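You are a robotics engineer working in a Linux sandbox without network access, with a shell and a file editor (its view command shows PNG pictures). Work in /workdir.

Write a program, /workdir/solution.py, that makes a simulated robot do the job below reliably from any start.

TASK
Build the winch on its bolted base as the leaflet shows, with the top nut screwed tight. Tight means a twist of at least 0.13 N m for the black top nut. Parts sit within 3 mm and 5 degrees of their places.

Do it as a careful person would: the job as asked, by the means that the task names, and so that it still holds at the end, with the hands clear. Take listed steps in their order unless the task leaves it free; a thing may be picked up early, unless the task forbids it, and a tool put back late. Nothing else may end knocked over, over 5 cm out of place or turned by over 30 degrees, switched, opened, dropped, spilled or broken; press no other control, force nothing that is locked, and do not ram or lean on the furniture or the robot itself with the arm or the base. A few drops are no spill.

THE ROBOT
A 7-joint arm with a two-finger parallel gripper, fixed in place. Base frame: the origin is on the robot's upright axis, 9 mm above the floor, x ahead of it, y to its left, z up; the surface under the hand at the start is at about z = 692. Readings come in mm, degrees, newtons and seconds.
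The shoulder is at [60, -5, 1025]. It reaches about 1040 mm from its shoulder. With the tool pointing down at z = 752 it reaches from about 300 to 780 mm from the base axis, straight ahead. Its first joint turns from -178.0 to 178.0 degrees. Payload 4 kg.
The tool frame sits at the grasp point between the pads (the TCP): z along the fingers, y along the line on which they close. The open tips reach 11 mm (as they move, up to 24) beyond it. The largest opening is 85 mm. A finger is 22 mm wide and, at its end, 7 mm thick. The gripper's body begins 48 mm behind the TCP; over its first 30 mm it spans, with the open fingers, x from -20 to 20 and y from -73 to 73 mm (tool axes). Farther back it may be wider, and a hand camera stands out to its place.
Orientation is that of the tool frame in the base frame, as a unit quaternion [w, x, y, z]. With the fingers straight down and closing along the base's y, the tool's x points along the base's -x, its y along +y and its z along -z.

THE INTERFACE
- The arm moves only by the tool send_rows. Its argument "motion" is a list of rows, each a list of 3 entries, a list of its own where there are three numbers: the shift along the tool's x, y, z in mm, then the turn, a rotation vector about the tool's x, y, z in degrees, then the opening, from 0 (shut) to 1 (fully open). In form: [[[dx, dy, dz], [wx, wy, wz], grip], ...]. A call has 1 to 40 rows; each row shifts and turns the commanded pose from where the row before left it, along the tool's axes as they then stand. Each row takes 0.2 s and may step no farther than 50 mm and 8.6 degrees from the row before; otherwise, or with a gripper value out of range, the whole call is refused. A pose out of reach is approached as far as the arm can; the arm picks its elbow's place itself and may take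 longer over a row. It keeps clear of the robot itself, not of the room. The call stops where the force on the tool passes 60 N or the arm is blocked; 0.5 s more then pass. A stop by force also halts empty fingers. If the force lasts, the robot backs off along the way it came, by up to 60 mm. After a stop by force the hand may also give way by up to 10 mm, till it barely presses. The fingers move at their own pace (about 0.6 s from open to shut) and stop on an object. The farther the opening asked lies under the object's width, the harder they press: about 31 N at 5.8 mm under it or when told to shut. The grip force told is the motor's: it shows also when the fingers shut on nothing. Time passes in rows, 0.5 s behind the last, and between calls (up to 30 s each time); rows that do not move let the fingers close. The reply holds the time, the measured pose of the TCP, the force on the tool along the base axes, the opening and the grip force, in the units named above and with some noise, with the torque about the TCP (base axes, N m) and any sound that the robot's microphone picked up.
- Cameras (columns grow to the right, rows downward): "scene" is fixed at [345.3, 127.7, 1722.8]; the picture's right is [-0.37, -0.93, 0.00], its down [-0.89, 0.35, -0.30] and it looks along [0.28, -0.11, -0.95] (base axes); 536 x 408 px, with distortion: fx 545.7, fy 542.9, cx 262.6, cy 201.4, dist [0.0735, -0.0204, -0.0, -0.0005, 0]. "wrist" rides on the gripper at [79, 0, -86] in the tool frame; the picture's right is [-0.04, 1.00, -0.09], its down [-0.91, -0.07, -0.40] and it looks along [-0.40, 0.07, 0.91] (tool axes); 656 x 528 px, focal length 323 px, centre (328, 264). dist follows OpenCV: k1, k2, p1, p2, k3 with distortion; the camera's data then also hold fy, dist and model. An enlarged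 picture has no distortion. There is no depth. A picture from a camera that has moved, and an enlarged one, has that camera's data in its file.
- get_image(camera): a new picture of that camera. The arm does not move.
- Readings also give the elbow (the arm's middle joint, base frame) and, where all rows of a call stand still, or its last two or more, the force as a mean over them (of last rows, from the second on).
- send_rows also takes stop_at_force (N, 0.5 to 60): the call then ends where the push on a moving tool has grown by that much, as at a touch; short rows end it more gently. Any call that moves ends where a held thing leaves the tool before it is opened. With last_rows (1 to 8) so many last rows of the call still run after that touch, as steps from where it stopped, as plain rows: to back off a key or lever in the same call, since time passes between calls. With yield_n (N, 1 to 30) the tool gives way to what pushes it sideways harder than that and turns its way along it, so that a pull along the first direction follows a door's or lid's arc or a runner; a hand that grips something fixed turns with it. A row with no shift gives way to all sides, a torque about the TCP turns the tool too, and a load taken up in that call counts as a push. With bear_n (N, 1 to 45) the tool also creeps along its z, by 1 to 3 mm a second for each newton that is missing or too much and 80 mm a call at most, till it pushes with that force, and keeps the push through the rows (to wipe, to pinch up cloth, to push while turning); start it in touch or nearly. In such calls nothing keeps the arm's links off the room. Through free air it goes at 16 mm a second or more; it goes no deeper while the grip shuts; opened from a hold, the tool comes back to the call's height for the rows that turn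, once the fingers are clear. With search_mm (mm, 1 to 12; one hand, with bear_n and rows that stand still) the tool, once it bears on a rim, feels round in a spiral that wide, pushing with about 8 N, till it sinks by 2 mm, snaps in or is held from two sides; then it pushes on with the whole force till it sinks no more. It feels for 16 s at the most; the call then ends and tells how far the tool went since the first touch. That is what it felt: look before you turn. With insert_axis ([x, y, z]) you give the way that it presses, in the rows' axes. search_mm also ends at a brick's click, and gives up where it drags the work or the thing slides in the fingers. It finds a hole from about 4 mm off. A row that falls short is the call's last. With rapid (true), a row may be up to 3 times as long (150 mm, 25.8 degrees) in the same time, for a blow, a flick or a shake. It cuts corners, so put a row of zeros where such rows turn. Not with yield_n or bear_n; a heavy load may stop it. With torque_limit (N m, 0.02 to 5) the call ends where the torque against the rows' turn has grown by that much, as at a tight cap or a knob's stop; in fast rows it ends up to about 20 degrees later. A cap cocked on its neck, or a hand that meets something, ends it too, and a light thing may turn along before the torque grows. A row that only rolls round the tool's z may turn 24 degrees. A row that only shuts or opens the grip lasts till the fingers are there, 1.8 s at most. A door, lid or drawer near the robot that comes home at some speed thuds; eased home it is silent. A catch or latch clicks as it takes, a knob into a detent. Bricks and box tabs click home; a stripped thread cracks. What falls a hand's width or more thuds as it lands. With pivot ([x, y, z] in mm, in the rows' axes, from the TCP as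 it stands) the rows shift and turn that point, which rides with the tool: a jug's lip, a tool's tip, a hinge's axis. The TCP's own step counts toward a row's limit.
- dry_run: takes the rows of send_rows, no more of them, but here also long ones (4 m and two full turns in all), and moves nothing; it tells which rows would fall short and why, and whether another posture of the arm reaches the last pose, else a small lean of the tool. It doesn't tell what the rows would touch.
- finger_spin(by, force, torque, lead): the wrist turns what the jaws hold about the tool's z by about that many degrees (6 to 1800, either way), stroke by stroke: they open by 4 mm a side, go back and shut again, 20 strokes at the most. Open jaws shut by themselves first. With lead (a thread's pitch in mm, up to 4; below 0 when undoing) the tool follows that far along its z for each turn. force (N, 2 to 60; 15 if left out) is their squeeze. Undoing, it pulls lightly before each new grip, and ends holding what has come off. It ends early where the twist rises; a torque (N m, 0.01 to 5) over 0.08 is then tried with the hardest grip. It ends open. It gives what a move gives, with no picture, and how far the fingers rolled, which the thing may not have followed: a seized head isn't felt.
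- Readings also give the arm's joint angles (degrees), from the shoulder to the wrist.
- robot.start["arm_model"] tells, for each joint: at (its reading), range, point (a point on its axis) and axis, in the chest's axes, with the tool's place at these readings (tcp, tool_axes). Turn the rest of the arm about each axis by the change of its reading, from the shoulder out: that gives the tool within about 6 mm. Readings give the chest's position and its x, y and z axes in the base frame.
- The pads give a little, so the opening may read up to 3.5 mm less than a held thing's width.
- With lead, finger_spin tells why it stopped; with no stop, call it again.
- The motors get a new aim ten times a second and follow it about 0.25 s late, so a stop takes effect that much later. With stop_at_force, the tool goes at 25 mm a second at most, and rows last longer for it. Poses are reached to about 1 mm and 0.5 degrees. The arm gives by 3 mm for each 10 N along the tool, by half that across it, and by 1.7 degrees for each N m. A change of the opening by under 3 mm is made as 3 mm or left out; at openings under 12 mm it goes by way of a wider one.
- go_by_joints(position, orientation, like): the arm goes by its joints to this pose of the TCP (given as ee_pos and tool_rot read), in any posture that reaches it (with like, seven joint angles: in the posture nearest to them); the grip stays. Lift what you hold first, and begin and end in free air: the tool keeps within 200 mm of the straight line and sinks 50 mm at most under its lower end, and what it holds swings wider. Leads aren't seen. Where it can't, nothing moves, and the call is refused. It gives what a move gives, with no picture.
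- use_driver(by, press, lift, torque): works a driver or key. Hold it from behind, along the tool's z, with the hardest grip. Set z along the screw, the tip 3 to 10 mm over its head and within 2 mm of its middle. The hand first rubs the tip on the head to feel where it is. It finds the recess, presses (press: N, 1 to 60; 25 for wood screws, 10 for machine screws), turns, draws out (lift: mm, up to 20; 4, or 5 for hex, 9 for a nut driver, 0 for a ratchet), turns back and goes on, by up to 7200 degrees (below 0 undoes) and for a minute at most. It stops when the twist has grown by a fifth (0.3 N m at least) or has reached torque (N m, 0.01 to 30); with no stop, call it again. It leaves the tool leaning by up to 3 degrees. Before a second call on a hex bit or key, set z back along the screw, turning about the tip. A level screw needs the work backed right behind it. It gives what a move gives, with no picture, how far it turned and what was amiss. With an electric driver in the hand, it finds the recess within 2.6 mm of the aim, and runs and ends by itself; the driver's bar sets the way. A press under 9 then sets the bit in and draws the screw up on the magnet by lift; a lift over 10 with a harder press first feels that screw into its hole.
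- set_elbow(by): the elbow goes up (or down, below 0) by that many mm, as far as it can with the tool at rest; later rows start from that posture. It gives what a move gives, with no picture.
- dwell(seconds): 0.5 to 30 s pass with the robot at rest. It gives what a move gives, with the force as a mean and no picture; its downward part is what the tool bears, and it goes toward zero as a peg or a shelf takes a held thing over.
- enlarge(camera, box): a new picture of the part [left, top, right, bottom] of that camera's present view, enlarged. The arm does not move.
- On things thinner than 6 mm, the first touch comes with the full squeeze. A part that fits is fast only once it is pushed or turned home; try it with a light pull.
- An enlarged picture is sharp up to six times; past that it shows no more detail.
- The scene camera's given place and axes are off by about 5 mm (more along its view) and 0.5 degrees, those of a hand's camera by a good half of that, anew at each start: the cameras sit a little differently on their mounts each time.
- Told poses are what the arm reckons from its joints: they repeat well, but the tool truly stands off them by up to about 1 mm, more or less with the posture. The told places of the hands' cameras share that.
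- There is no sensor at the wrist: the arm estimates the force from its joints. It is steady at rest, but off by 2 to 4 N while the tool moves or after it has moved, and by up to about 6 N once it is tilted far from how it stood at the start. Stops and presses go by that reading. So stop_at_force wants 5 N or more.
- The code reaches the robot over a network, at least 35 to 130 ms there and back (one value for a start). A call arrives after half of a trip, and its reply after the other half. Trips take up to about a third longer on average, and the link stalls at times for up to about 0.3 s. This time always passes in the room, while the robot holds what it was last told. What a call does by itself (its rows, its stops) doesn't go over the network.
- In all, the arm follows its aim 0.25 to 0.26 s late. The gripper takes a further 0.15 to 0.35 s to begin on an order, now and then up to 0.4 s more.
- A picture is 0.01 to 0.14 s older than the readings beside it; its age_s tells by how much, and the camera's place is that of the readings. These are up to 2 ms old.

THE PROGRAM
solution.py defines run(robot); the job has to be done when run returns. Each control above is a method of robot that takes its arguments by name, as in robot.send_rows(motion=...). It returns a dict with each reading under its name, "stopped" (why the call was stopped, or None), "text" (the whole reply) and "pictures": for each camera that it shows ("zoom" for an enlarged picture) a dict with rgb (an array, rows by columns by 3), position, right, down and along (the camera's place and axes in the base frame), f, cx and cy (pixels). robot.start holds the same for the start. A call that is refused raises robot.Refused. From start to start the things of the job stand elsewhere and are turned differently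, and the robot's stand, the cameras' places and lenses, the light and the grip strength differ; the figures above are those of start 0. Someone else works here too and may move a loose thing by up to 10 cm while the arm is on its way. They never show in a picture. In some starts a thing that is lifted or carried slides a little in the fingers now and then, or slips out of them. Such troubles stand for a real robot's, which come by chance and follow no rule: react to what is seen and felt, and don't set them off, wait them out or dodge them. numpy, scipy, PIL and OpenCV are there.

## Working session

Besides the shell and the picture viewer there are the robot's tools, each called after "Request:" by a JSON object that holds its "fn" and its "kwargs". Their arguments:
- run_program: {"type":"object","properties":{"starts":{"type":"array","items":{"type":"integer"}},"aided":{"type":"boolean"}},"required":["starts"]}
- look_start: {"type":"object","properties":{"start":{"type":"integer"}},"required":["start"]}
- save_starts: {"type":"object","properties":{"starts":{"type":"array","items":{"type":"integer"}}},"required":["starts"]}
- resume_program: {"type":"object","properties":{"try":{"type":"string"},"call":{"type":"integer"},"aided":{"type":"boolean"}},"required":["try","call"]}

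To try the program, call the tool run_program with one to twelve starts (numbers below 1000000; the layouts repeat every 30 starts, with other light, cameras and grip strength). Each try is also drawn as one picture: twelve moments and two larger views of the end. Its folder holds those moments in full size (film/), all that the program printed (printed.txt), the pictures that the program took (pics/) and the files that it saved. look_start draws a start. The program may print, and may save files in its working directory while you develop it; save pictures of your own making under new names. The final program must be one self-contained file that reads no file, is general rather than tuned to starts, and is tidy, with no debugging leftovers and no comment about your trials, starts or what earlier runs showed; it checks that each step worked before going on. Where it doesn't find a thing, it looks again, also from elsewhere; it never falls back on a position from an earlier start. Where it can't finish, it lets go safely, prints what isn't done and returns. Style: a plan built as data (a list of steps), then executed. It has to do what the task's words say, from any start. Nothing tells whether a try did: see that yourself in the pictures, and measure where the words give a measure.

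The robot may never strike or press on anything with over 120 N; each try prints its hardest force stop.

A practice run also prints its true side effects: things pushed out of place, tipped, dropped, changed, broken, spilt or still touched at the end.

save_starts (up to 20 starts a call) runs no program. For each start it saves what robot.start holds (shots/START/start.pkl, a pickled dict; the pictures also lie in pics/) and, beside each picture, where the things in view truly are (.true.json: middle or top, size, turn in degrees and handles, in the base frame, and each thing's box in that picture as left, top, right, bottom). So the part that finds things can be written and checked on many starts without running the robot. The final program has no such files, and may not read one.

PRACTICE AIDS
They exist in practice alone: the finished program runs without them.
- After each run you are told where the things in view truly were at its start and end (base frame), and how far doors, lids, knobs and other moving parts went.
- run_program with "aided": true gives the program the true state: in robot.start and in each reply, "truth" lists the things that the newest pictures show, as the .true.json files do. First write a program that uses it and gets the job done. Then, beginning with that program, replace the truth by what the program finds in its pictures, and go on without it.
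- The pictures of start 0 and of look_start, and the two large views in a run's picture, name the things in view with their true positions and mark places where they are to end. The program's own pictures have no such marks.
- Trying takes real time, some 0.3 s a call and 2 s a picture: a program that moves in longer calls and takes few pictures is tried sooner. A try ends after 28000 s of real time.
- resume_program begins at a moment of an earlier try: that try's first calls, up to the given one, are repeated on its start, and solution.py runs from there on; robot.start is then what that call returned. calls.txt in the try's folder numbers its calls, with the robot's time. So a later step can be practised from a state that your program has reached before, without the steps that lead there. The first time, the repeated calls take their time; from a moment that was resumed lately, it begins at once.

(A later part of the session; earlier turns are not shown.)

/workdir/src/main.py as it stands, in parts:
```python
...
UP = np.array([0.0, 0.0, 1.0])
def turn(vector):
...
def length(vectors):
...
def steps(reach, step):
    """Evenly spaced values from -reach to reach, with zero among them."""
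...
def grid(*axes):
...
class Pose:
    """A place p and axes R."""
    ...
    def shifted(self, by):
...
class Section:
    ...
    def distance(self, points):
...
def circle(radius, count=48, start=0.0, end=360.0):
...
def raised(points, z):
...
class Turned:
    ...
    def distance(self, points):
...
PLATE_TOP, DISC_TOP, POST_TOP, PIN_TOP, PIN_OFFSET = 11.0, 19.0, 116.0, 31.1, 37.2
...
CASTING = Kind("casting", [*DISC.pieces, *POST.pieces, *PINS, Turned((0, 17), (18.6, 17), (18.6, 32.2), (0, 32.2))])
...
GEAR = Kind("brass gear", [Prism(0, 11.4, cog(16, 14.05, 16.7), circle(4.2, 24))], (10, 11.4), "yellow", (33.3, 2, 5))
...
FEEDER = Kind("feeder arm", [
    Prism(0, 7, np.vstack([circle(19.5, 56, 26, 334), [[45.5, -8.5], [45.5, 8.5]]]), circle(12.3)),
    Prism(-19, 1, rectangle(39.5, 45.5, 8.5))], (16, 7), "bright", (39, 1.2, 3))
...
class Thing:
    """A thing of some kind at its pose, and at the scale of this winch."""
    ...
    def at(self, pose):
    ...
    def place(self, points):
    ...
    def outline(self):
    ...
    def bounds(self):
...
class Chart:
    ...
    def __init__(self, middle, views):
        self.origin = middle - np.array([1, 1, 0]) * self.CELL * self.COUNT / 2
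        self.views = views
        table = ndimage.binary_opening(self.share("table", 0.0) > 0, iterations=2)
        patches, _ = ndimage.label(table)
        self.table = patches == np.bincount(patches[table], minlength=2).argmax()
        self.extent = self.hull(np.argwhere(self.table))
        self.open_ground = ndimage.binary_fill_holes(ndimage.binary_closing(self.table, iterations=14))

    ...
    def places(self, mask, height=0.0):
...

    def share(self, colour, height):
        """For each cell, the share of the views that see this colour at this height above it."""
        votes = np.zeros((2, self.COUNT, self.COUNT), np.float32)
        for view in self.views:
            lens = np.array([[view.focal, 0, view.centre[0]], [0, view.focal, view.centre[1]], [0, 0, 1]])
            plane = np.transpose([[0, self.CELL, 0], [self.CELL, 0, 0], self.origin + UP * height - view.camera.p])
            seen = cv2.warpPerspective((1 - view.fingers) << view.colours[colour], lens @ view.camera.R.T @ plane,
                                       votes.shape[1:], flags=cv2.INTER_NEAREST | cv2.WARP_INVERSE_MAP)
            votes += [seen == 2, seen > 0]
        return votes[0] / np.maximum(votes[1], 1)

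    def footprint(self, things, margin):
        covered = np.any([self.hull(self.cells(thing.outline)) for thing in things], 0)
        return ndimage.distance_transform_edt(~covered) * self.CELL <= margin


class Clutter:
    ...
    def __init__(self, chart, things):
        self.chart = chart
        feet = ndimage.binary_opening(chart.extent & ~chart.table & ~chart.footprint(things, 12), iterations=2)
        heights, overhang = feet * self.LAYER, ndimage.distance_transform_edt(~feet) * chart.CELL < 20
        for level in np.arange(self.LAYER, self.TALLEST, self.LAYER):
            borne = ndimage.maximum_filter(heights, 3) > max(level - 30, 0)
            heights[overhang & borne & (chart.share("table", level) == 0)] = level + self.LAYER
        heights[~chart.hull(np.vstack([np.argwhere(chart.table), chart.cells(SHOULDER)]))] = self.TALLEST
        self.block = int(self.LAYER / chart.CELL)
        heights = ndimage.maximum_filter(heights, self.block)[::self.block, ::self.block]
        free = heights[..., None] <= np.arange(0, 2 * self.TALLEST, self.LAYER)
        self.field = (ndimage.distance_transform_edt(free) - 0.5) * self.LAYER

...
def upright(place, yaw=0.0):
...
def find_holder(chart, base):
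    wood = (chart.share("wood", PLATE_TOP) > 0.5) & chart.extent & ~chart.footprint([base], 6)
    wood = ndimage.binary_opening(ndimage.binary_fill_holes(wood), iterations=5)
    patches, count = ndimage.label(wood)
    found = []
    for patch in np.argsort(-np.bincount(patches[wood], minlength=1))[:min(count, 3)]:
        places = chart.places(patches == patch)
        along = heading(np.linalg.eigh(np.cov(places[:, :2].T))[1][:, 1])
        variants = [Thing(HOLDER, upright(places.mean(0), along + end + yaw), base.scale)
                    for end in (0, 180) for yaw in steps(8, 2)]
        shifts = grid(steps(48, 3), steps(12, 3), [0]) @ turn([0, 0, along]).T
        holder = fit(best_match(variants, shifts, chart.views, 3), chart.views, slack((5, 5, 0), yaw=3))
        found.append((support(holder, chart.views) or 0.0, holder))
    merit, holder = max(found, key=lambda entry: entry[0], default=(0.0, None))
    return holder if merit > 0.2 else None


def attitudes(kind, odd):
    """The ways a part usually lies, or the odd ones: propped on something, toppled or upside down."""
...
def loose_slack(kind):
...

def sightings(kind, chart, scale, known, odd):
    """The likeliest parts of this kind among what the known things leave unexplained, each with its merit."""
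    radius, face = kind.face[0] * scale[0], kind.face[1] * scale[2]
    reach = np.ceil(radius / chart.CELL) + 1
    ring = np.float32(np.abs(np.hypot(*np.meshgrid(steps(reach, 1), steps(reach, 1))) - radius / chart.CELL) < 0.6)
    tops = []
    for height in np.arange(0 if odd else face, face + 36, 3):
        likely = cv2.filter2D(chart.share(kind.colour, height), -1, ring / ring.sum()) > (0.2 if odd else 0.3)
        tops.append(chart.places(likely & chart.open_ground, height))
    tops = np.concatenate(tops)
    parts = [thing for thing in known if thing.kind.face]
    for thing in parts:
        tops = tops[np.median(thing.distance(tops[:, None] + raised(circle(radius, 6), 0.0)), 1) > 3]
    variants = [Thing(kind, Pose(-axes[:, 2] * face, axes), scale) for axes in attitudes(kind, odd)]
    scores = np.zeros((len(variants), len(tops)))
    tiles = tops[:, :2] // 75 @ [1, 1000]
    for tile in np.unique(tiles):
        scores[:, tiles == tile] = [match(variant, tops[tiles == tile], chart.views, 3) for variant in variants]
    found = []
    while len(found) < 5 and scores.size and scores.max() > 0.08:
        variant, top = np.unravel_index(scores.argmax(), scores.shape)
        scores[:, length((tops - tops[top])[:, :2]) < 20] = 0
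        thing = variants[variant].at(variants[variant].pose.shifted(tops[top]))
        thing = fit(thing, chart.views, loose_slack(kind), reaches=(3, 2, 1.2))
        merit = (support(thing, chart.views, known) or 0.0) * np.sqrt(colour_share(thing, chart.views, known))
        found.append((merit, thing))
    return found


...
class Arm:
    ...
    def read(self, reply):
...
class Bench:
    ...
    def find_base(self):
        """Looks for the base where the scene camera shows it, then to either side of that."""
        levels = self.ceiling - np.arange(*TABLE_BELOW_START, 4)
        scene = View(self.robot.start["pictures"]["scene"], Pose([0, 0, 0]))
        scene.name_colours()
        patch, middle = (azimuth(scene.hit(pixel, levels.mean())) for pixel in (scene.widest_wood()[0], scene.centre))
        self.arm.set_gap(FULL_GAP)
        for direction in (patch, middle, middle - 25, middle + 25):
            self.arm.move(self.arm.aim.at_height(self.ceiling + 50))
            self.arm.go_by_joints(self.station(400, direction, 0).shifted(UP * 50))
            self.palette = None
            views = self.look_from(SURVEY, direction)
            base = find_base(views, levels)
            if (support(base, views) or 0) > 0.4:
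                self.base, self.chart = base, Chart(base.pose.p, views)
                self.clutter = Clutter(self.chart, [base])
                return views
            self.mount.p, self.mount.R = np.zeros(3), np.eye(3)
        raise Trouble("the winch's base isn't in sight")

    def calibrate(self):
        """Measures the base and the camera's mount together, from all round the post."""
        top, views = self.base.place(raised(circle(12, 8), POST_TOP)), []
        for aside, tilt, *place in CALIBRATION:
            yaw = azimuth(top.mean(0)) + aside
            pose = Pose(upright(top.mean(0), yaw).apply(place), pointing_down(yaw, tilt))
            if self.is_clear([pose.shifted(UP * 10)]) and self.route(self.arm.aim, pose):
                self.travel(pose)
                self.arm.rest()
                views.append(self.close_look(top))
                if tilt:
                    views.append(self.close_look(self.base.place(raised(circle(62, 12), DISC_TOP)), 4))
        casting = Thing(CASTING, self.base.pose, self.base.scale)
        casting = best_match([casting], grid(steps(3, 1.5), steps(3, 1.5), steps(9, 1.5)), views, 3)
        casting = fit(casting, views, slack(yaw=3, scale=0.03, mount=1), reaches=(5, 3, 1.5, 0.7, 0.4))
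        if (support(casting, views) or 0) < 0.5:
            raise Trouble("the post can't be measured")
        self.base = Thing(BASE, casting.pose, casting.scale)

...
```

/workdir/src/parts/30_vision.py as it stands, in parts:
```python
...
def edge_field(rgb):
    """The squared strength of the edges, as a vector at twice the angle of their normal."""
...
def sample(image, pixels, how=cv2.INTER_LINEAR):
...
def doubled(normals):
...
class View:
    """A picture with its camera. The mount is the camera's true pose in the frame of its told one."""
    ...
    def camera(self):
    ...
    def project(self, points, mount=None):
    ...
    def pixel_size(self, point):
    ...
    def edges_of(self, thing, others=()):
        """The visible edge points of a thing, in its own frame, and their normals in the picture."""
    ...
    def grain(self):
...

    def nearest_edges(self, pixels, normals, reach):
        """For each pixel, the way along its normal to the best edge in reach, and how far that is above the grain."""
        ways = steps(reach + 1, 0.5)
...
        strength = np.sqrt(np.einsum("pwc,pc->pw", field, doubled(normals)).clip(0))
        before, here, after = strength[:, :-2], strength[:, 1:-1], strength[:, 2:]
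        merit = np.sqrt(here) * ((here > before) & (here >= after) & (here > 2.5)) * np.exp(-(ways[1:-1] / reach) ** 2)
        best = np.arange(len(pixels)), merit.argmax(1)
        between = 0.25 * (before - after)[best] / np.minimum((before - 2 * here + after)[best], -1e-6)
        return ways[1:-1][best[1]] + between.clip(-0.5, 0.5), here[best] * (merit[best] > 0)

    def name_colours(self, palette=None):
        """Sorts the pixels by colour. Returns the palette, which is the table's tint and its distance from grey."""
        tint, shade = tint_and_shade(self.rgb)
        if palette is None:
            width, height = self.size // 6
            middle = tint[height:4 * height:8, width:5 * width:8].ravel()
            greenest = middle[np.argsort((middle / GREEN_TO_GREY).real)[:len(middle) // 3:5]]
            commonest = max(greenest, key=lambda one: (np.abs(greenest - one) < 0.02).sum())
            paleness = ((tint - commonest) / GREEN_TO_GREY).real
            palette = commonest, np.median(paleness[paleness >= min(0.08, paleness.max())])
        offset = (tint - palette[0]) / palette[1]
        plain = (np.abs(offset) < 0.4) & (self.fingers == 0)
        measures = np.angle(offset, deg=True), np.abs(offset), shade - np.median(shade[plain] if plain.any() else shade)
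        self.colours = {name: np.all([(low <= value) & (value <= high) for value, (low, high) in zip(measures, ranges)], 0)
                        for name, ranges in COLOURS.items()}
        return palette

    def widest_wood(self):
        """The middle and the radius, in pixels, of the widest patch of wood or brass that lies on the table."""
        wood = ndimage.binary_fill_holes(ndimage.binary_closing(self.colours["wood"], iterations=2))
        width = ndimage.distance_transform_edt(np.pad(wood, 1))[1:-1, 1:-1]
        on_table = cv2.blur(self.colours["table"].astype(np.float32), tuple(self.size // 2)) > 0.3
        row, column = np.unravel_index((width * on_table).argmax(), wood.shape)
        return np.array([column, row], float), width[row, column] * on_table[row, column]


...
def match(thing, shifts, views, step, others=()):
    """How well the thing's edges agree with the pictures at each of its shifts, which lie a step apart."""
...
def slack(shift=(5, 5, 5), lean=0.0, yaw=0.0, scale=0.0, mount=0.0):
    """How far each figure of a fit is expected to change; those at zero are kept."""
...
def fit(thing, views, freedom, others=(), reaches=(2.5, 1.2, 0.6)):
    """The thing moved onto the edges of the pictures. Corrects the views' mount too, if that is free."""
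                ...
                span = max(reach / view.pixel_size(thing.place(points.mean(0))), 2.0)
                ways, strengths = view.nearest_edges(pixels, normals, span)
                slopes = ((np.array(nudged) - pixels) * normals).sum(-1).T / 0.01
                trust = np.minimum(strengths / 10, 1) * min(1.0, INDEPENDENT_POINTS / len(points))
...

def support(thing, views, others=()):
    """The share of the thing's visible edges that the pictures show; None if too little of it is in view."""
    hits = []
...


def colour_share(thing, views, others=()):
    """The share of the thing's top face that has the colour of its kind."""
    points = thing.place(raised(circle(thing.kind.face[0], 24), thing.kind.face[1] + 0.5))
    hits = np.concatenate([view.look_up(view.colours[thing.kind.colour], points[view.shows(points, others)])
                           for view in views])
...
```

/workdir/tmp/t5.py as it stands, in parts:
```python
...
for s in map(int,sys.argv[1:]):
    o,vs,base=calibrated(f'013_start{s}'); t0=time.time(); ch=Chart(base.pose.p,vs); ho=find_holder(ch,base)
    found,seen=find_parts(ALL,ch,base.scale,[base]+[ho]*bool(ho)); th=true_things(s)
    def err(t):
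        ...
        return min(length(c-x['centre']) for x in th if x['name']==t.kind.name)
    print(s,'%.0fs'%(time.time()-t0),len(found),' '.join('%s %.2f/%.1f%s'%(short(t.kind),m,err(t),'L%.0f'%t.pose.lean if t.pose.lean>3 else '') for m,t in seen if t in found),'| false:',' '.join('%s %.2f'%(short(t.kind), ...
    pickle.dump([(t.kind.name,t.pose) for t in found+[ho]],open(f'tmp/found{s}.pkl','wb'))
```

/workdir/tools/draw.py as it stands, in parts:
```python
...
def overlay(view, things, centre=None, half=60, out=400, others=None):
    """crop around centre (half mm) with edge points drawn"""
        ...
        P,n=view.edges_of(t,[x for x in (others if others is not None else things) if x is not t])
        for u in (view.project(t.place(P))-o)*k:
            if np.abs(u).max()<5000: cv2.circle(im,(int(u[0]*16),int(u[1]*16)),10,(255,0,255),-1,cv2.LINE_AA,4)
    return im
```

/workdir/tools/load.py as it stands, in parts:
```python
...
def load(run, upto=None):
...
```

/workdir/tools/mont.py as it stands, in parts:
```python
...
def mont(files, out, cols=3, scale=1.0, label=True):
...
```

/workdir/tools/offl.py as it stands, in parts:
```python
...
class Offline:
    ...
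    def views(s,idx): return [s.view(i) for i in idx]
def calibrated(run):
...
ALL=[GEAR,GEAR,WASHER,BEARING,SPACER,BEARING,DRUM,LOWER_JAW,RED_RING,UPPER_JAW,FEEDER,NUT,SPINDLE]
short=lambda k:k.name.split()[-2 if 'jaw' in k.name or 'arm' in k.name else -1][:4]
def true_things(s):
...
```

```bash
cd /workdir && cat > tmp/t6.py <<'EOF'
import sys; sys.path[:0]=['tools']
from offl import *
from scipy.optimize import least_squares
K={k.name:k for k in ALL}
for s in map(int,sys.argv[1:]):
    o,vs,base=calibrated(f'013_start{s}'); cv=o.views(o.close)
    things=[Thing(CASTING,base.pose,base.scale)]+[Thing(K[n],p,base.scale) for n,p in pickle.load(open(f'tmp/found{s}.pkl','rb')) if n in K]
    # per (thing, view) 2d offset
    obs=[]
    for j,t in enumerate(things):
        for i,v in enumerate(vs+cv):
            if j and i>=5: continue
            if len(v.edges_of(t)[0])<60: continue
            u=fit(t,[v],slack((3,3,1)),reaches=(2.5,1.2,.5)); P,n=v.edges_of(u); px=v.project(u.place(P)); w,st=v.nearest_edges(px,n,2.5); k=st>4
            if k.sum()>30: k=np.flatnonzero(k)[::max(1,k.sum()//40)]; obs.append((j,v,P[k],(px+n*w[:,None])[k],n[k],v.pixel_size(u.place(P.mean(0))),i))
    def res(x,free,split=False):
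        m=np.zeros(14); m[free]=x[:len(free)]; d=x[len(free):].reshape(-1,3); M=o.mount@Pose(m[:3],turn(m[3:6])); out=[]
        for j,v,P,px,n,sz,i in obs:
            Q=things[j].place(P*(1+m[[9,9,10]]/100)); Q=(Q-things[j].pose.p)@turn([m[12],m[13],0]).T+things[j].pose.p
            q=v.project(Q+d[j],M)-v.centre; q=q*(1+m[6]/100+m[11]/100*(q**2).sum(1,keepdims=True)/v.focal**2)+v.centre+m[7:9]*v.focal/300
            out.append(((q-px)*n).sum(1)*sz)
        return out if split else np.concatenate(out)
    for free in ([],[0,1,2,3,4,5,9,10],[0,1,2,3,4,5,9,10,12,13],list(range(14))):
        r=least_squares(res,np.zeros(len(free)+3*len(things)),args=(free,),loss='soft_l1',f_scale=.3,max_nfev=15); e=res(r.x,free,True)
        far=np.concatenate([a for a,b in zip(e,obs) if b[-1]<5]); near=np.concatenate([a for a,b in zip(e,obs) if b[-1]>=5])
        print(s,'far %.2f near %.3f'%(np.abs(far).mean(),np.abs(near).mean()),r.x[:len(free)],'base',r.x[len(free):][:3],flush=True)
EOF
export OMP_NUM_THREADS=1 OPENBLAS_NUM_THREADS=1; timeout 300 python3 tmp/t6.py 3 9 > tmp/o1.txt 2>&1 & timeout 300 python3 tmp/t6.py 10 0 > tmp/o2.txt 2>&1; wait; cat tmp/o1.txt tmp/o2.txt
```

```text
3 far 0.61 near 0.142 [] base [-0.03  0.05 -0.16]
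3 far 0.35 near 0.190 [ 0.07  0.24 -0.69  0.05 -0.02  0.23  0.03  0.16] base [-0.02  0.14  0.12]
3 far 0.35 near 0.183 [ 0.1   0.24 -0.69  0.05 -0.02  0.22  0.03  0.17  0.09  0.02] base [-0.06  0.29  0.14]
3 far 0.34 near 0.166 [ 0.32  0.06  1.49  0.14 -0.03  0.21 -0.89  0.28 -0.74 -0.03 -0.85  0.1   0.16  0.03] base [-0.06  0.4   1.01]
9 far 0.36 near 0.091 [] base [ 0.   -0.01  0.02]
9 far 0.36 near 0.095 [ 0.04  0.03  0.04  0.   -0.01  0.01 -0.09 -0.31] base [-0.02 -0.    0.33]
9 far 0.35 near 0.095 [ 0.04  0.05  0.03  0.   -0.01  0.01 -0.09 -0.34  0.   -0.04] base [0.04 0.01 0.37]
9 far 0.35 near 0.097 [ 0.1  -0.1   0.06  0.03 -0.01  0.   -0.03  0.09 -0.28 -0.09 -0.44  0.08  0.02 -0.02] base [0.   0.02 0.39]
10 far 0.66 near 0.112 [] base [-0.   -0.03 -0.02]
10 far 0.51 near 0.130 [-0.09  0.2   0.1   0.05  0.04 -0.14 -0.18 -0.22] base [ 0.02 -0.1   0.24]
10 far 0.51 near 0.130 [-0.1   0.22  0.08  0.06  0.04 -0.14 -0.18 -0.28  0.   -0.08] base [ 0.13 -0.1   0.3 ]
10 far 0.51 near 0.123 [-0.17 -0.15  0.6   0.15  0.03 -0.14 -0.11 -0.11 -0.93 -0.21 -0.53 -0.03 -0.01 -0.03] base [ 0.06 -0.12  0.33]
0 far 0.44 near 0.132 [] base [0.13 0.05 0.46]
0 far 0.38 near 0.125 [ 0.01  0.45  0.47  0.1  -0.    0.09 -0.39 -0.43] base [ 0.12 -0.02  0.57]
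0 far 0.38 near 0.129 [-0.    0.49  0.43  0.11 -0.    0.09 -0.39 -0.46  0.   -0.06] base [ 0.2  -0.02  0.62]
0 far 0.38 near 0.120 [ 0.23  0.18 -0.11  0.14  0.03  0.08  0.21  0.47 -0.51 -0.38 -0.35 -0.01  0.03 -0.  ] base [0.1  0.05 0.39]
```

```bash
cd /workdir && python3 - <<'EOF'
p='src/parts/30_vision.py'; s=open(p).read()
a=s.index('    def nearest_edges'); b=s.index('    def name_colours')
s=s[:a]+'''    def crossings(self, pixels, normals, reach):
        """The edges along each pixel's normal, in steps of half a pixel: how far off, and how far above the grain."""
        ways = steps(reach + 1, 0.5)
        (left, top), (right, bottom) = np.int32([pixels.min(0) - reach - 8, pixels.max(0) + reach + 9]).clip(0)
        probes = pixels[:, None] + normals[:, None] * ways[:, None] - [left, top]
        field = sample(edge_field(self.rgb[top:bottom, left:right]), probes, cv2.INTER_CUBIC) / self.grain
        strength = np.sqrt(np.einsum("pwc,pc->pw", field, doubled(normals)).clip(0))
        before, here, after = strength[:, :-2], strength[:, 1:-1], strength[:, 2:]
        between = 0.25 * (before - after) / np.minimum(before - 2 * here + after, -1e-6)
        return ways[1:-1] + between.clip(-0.5, 0.5), here * ((here > before) & (here >= after) & (here > 2.5))

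'''+s[b:]
s=s.replace('''                ways, strengths = view.nearest_edges(pixels, normals, span)
''','''                ways, strengths = view.crossings(pixels, normals, span)
                best = np.arange(len(points)), (np.sqrt(strengths) * np.exp(-(ways / span) ** 2)).argmax(1)
                ways, strengths = ways[best], strengths[best]
''')
a=s.index('def support('); b=s.index('def colour_share')
s=s[:a]+'''def support(thing, views, others=(), play=1.4):
    """The share of the thing's visible edges that the pictures show, each within some play of its place."""
    hits = count = 0
    for view in views:
        points, normals = view.edges_of(thing, others)
        if len(points) >= 25:
            size = view.pixel_size(thing.place(points.mean(0)))
            near = max(0.25 / size, 0.5)
            shifts = grid(steps(1, 0.25), steps(1, 0.25)) * play / size
            edges = view.crossings(view.project(thing.place(points)), normals, 1.5 * play / size + near)[1] > 3.5
            edges = ndimage.maximum_filter1d(edges, 2 * round(2 * near) + 1, axis=1)
            columns = np.rint(2 * shifts @ normals.T).astype(int) + edges.shape[1] // 2
            hits += edges[np.arange(len(points)), columns].sum(1).max()
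            count += len(points)
    return hits / max(count, 1)


'''+s[b:]
s=s.replace('''def colour_share(thing, views, others=()):
    """The share of the thing's top face that has the colour of its kind."""''','''def colour_share(thing, colour, views, others=()):
    """The share of the thing's top face that looks this colour."""''').replace("view.colours[thing.kind.colour]","view.colours[colour]")
s=s.replace('''    def widest_wood''','''    def cover(self, things):
        """The pixels that these things take up."""
        covered = np.zeros_like(self.fingers)
        for thing in things:
            corners = cv2.convexHull(self.project(thing.outline).clip(-9999, 9999).astype(np.int32))
            cv2.polylines(cv2.fillConvexPoly(covered, corners, 1), [corners], True, 1, 7)
        return covered > 0

    def widest_wood''')
open(p,'w').write(s)

p='src/parts/35_find.py'; s=open(p).read()
a=s.index('    def share(self'); b=s.index('    def footprint')
s=s[:a]+'''    def shares(self, colour, heights, but=()):
        """At each height, the share of the views that see this colour above each cell, these things aside."""
        marks = [(1 - view.fingers) << (view.colours[colour] & ~view.cover(but)) for view in self.views]
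        for height in heights:
            votes = np.zeros((2, self.COUNT, self.COUNT), np.float32)
            for view, mark in zip(self.views, marks):
                lens = np.array([[view.focal, 0, view.centre[0]], [0, view.focal, view.centre[1]], [0, 0, 1]])
                plane = np.transpose([[0, self.CELL, 0], [self.CELL, 0, 0], self.origin + UP * height - view.camera.p])
                seen = cv2.warpPerspective(mark, lens @ view.camera.R.T @ plane, votes.shape[1:],
                                           flags=cv2.INTER_NEAREST | cv2.WARP_INVERSE_MAP)
                votes += [seen == 2, seen > 0]
            yield votes[0] / np.maximum(votes[1], 1)

'''+s[b:]
s=s.replace('self.share("table", 0.0) > 0','next(self.shares("table", [0])) > 0').replace('chart.share("wood", PLATE_TOP) > 0.5','next(chart.shares("wood", [PLATE_TOP])) > 0.5')
s=s.replace('''        for level in np.arange(self.LAYER, self.TALLEST, self.LAYER):
''','''        levels = np.arange(self.LAYER, self.TALLEST, self.LAYER)
        for level, bare in zip(levels, chart.shares("table", levels)):
''').replace('(chart.share("table", level) == 0)','(bare == 0)')
s=s.replace("support(holder, chart.views) or 0.0","support(holder, chart.views)")
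a=s.index('def sightings')
s=s[:a]+'''def likely_tops(kind, chart, scale, known, odd):
    """Where the colours allow the top of such a part, in clusters, the likeliest first."""
    radius, face = kind.face[0] * scale[0] / chart.CELL, kind.face[1] * scale[2]
    ring = np.float32(np.abs(np.hypot(*np.meshgrid(steps(radius + 1, 1), steps(radius + 1, 1))) - radius) < 0.6)
    greys = ("dark", "bright")
    alike = [thing for thing in known if thing.kind.colour in (greys if kind.colour in greys else (kind.colour,))]
    heights = np.arange(0 if odd else face, face + 36, 3)
    odds = np.array([cv2.filter2D(share, -1, ring / ring.sum()) * chart.open_ground
                     for share in chart.shares(kind.colour, heights, alike)])
    likely = odds > (0.2 if odd else 0.3)
    clusters, count = ndimage.label(ndimage.binary_dilation(likely.any(0), iterations=2))
    ranks = np.argsort(ndimage.maximum(odds.max(0), clusters, np.arange(count + 1))[1:])[::-1] + 1
    return [np.vstack([chart.places(layer & (clusters == cluster), height) for layer, height in zip(likely, heights)])
            for cluster in ranks[:4 if odd else 12]]


def sightings(kind, chart, scale, known, odd):
    """The likeliest parts of this kind among what the known things leave unexplained, each with its merit."""
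    variants = [Thing(kind, Pose(-axes[:, 2] * kind.face[1] * scale[2], axes), scale) for axes in attitudes(kind, odd)]
    peaks = []
    for tops in likely_tops(kind, chart, scale, known, odd):
        scores = np.array([match(variant, tops, chart.views, 3) for variant in variants])
        for _ in range(2):
            variant, top = np.unravel_index(scores.argmax(), scores.shape)
            peaks.append((scores.max(), variants[variant].at(variants[variant].pose.shifted(tops[top]))))
            scores[:, length((tops - tops[top])[:, :2]) < 20] = 0
    for score, thing in sorted(peaks, key=lambda peak: -peak[0])[:5]:
        if score > 0.08:
            thing = fit(thing, chart.views, loose_slack(kind), reaches=(3, 2, 1.2))
            colour = colour_share(thing, kind.colour, chart.views, known)
            yield support(thing, chart.views, known) * min(1.0, 0.4 + colour), thing


def same_spot(one, other):
    return np.median(other.distance(one.place(raised(circle(one.kind.face[0], 12), one.kind.face[1] - 1.5)))) < 2.5


def find_parts(kinds, chart, scale, known):
    """As many of these parts as the views show; the surest sightings are settled first."""
    missing, found, seen = list(kinds), [], []
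    for odd, feeder, least_merit in ((False, False, 0.6), (False, True, 0.55), (True, None, 0.47)):
        for kind in {kind.name: kind for kind in missing if feeder in (None, kind is FEEDER)}.values():
            seen += sightings(kind, chart, scale, known + found, odd)
        for merit, thing in sorted(seen, key=lambda entry: -entry[0]):
            if merit > least_merit and thing.kind in missing and not any(same_spot(thing, other) for other in found):
                missing.remove(thing.kind)
                found.append(thing)
    find_parts.seen = seen  #DBG
    return found
'''
open(p,'w').write(s)
p='src/parts/50_bench.py'; s=open(p).read()
s=s.replace("(support(base, views) or 0) > 0.4","support(base, views) > 0.5").replace("(support(casting, views) or 0) < 0.5","support(casting, views, play=0.3) < 0.55")
open(p,'w').write(s)
p='tmp/t5.py'; s=open(p).read()
s=s.replace("found,seen=find_parts(ALL,ch,base.scale,[base]+[ho]*bool(ho));","found=find_parts(ALL,ch,base.scale,[base]+[ho]*bool(ho)); seen=find_parts.seen;").replace("'%s %.2f'%(short(t.kind),m) for","'%s %.2f@%s'%(short(t.kind),m,''.join(short(x.kind) for x in found if same_spot(t,x))) for").replace("m>.36","m>.45")
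open(p,'w').write(s)
EOF
cat > tools/build.sh <<'EOF'
#!/bin/bash
# build.sh [extra.py ...] : src/main.py = parts; solution.py = main + extras + recorder.  build.sh final : solution.py = parts without lines marked #DBG
cd /workdir; (cat src/parts/*.py; echo; echo "dbg = lambda *a: None") > src/main.py
if [ "$1" = final ]; then cat src/parts/*.py | grep -v '#DBG' > solution.py; elif [ "$1" != main ]; then cat src/main.py "$@" src/dev.py > solution.py; fi
python3 -m py_compile solution.py src/main.py
EOF
tools/build.sh main
export OMP_NUM_THREADS=1 OPENBLAS_NUM_THREADS=1; timeout 300 python3 tmp/t5.py 0 1 2 3 4 > tmp/o1.txt 2>&1 & timeout 300 python3 tmp/t5.py 10 11 5 7 9 > tmp/o2.txt 2>&1; wait; cat tmp/o1.txt tmp/o2.txt
```

```text
0 63s 12 gear 0.68/1.7 wash 0.80/1.9 bear 0.60/1.7 spac 0.75/2.1 drum 0.65/1.2 lowe 0.62/1.7 ring 0.82/1.6 uppe 0.57/1.4 nut 0.55/1.4 feed 0.56/1.8 gear 0.64/1.9 bear 0.66/188.5L51 | false: bear 0.66@bear
1 34s 13 gear 0.77/1.7L3 gear 0.88/1.5 wash 0.86/0.6 bear 0.82/1.2 bear 0.73/0.9 spac 0.88/0.9 drum 0.81/0.5 lowe 0.74/0.5 ring 0.93/2.1 uppe 0.68/0.8 nut 0.75/1.0 spin 0.61/1.1 feed 0.69/1.2L19 | false: nut 0.53@bear nut 0.48@bear wash 0.47@uppe
2 20s 13 gear 0.89/0.8 gear 0.84/0.8 wash 0.83/0.9 bear 0.72/0.6 bear 0.75/0.8 spac 0.87/0.7 drum 0.76/0.8 lowe 0.71/0.9 ring 0.69/0.8 uppe 0.59/0.5 nut 0.77/0.8 spin 0.58/0.5 feed 0.61/0.7L20 | false: 
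3 20s 13 gear 0.83/1.0 gear 0.89/1.5 wash 0.63/1.5 bear 0.68/1.4 bear 0.63/2.0 spac 0.83/1.9 drum 0.66/2.1 lowe 0.62/1.8 ring 0.80/2.3 uppe 0.69/1.7 nut 0.63/0.9 spin 0.61/1.3 feed 0.71/1.2L16 | false: 
4 42s 13 gear 0.75/0.2 gear 0.73/0.5 wash 0.83/0.8 bear 0.63/0.8 bear 0.68/0.8 spac 0.86/0.2 drum 0.73/0.7 lowe 0.67/0.5 ring 0.78/0.7 uppe 0.69/1.2 nut 0.73/1.0 spin 0.53/0.6 feed 0.73/1.3L17 | false: nut 0.46@bear
10 192s 13 gear 0.65/0.8 gear 0.70/1.0 wash 0.86/0.3 bear 0.72/1.0 bear 0.61/1.7 spac 0.86/1.4 drum 0.72/1.2 lowe 0.66/1.6 ring 0.76/0.8 uppe 0.58/0.9 nut 0.58/0.8 spin 0.49/1.4 feed 0.54/1.0L18 | false: uppe 0.49@lowe wash 0.47@lowe
11 32s 13 gear 0.85/1.0 gear 0.60/12.0L5 wash 0.84/0.8 bear 0.73/1.1 bear 0.85/1.2 spac 0.92/0.6 drum 0.74/1.1 lowe 0.71/1.6 ring 0.89/1.0 uppe 0.62/0.7 nut 0.82/0.7 spin 0.57/1.1 feed 0.69/1.4L6 | false: gear 0.60@gear nut 0.50@bear nut 0.50@bear
5 26s 13 gear 0.88/1.3 wash 0.82/0.6 bear 0.75/0.6 bear 0.67/0.7 spac 0.84/1.0 drum 0.71/1.1 lowe 0.66/1.1 ring 0.76/0.8 uppe 0.65/0.7 nut 0.69/0.3 spin 0.56/0.8 feed 0.57/0.5L17 gear 0.90/1.2 | false: 
7 27s 13 gear 0.86/0.9 gear 0.86/0.6 wash 0.84/0.8 bear 0.73/1.4 bear 0.69/1.3 spac 0.88/0.9 drum 0.81/0.9 lowe 0.75/1.1 ring 0.83/0.9 uppe 0.65/0.6 nut 0.78/1.0 spin 0.65/1.0 feed 0.74/1.1L19 | false: nut 0.48@bear nut 0.48@bear wash 0.46@uppe
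```

```bash
cd /workdir && python3 - <<'EOF'
p='tools/draw.py'; s=open(p).read()
s=s.replace('''        for u in (view.project(t.place(P))-o)*k:
            if np.abs(u).max()<5000: cv2.circle(im,(int(u[0]*16),int(u[1]*16)),10,(255,0,255),-1,cv2.LINE_AA,4)''','''        if not len(P): continue
        px=view.project(t.place(P)); near=max(.35/view.pixel_size(t.pose.p),.75); w,st=view.crossings(px,n,near); hit=((st>3.5)&(np.abs(w)<near)).any(1)
        for u,h in zip((px-o)*k,hit):
            if np.abs(u).max()<5000: cv2.circle(im,(int(u[0]*16),int(u[1]*16)),10,(255,255,0) if h else (0,0,255),-1,cv2.LINE_AA,4)''')
open(p,'w').write(s)
EOF
cat > tmp/t7.py <<'EOF'
import sys; sys.path[:0]=['tools']
from offl import *
o,vs,base=calibrated('013_start0'); th=true_things(0); K={k.name:k for k in ALL}
S=[x for r in ('004','005') for x in pickle.load(open(f'runs/{r}_start0/shots.pkl','rb'))]
V=[View(x,o.mount,Pose(x['p'],x['R']),x['gap']) for x in S if str(x['tag']).split()[0] not in ('start','base','top','disc')]
ims=[]
for name in sys.argv[1:]:
    t=[x for x in th if name in x['name']][0]; k=K[t['name']]
    p=Thing(k,upright([*t['centre'][:2],t['foot_top_z'][0]],t['yaw']),base.scale)
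    if k is FEEDER: p=p.at(p.pose@Pose([-13,0,19]))
    mine=[v for v in V if v.focal>700 and length(v.project(p.top)-v.size/2)<150]
    p=fit(p,mine,slack(yaw=5*(k in (GEAR,FEEDER)))); print(name,len(mine),p.pose.p-[*t['centre'][:2],base.pose.p[2]],[round(support(p,[v]),2) for v in mine])
    ims+=[overlay(v,[p],p.outline.mean(0),(p.bounds[1]-p.bounds[0]).max()*.56,375) for v in mine[:1]+mine[-1:]]
mont(ims,'tmp/a.png',4)
EOF
python3 tmp/t7.py drum lower upper spindle bearing feeder
```

```text
Traceback (most recent call last):
  File "/workdir/tmp/t7.py", line 12, in <module>
    p=fit(p,mine,slack(yaw=5*(k in (GEAR,FEEDER)))); print(name,len(mine),p.pose.p-[*t['centre'][:2],base.pose.p[2]],[round(support(p,[v]),2) for v in mine])
  File "/workdir/src/main.py", line 581, in fit
    free, mount = freedom > 0, views[0].mount
                               ~~~~~^^^
IndexError: list index out of range
```

View /workdir/tmp/a.png

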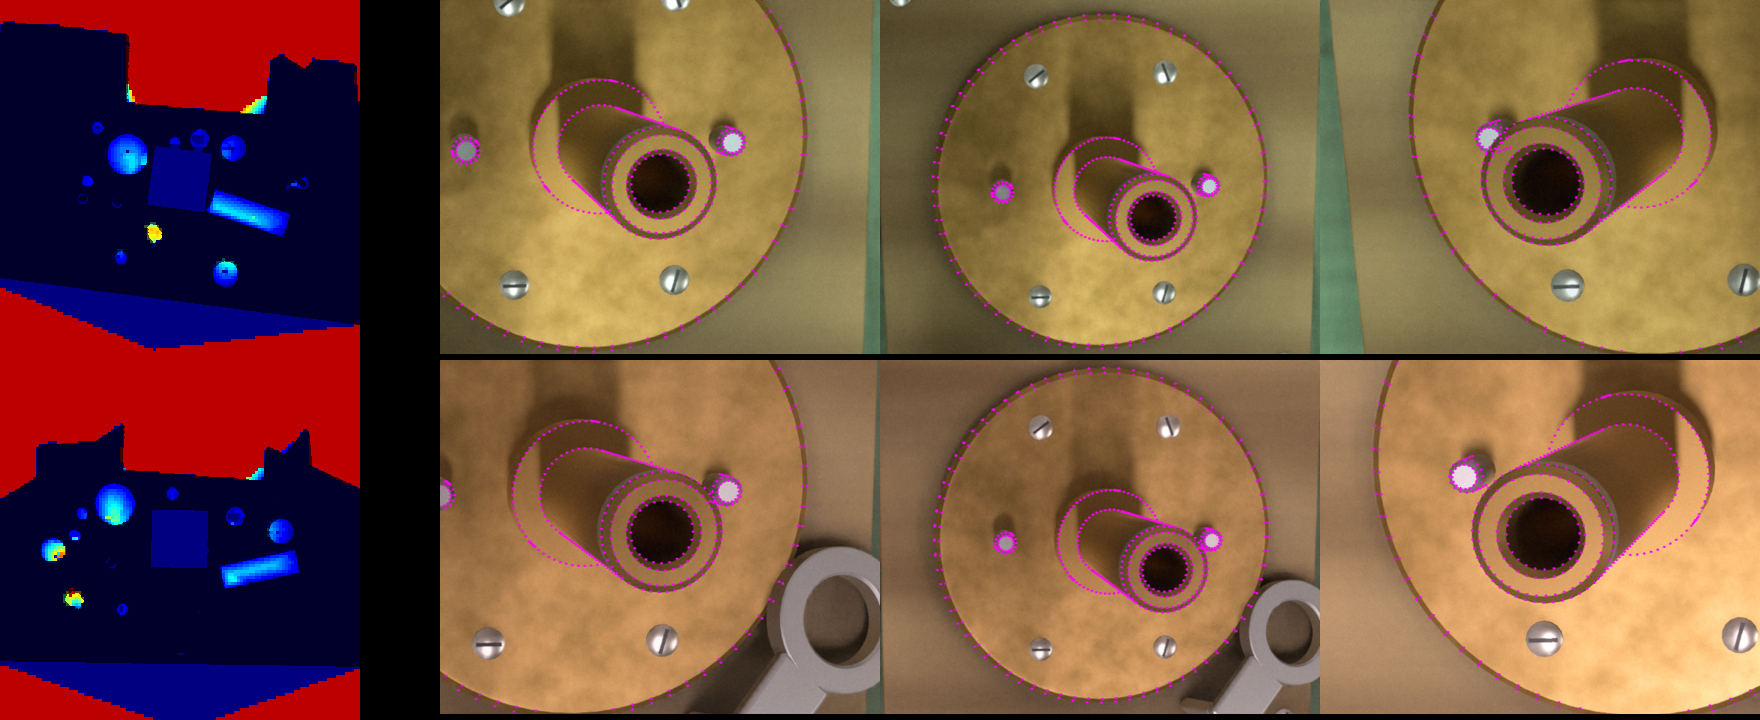

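```bash
cd /workdir && rm -f tmp/a.png; sed -i 's/v.focal>700/v.focal>400/' tmp/t7.py; python3 tmp/t7.py drum lower upper spindle bearing feeder
```

```text
drum 4 [-0.21 -0.29  0.61] [np.float64(0.68), np.float64(0.88), np.float64(0.86), np.float64(0.81)]
lower 4 [-0.71 -0.57  0.55] [np.float64(0.79), np.float64(0.91), np.float64(0.82), np.float64(0.84)]
upper 4 [-0.02  0.44  0.82] [np.float64(0.84), np.float64(0.85), np.float64(0.86), np.float64(0.76)]
spindle 4 [-0.84  0.78  0.89] [np.float64(0.75), np.float64(0.94), np.float64(0.84), np.float64(0.82)]
bearing 4 [-0.54  0.47  0.86] [np.float64(0.77), np.float64(0.77), np.float64(0.84), np.float64(0.86)]
feeder 4 [ 9.77  7.79 20.  ] [np.float64(0.64), np.float64(0.64), np.float64(0.63), np.float64(0.62)]
```

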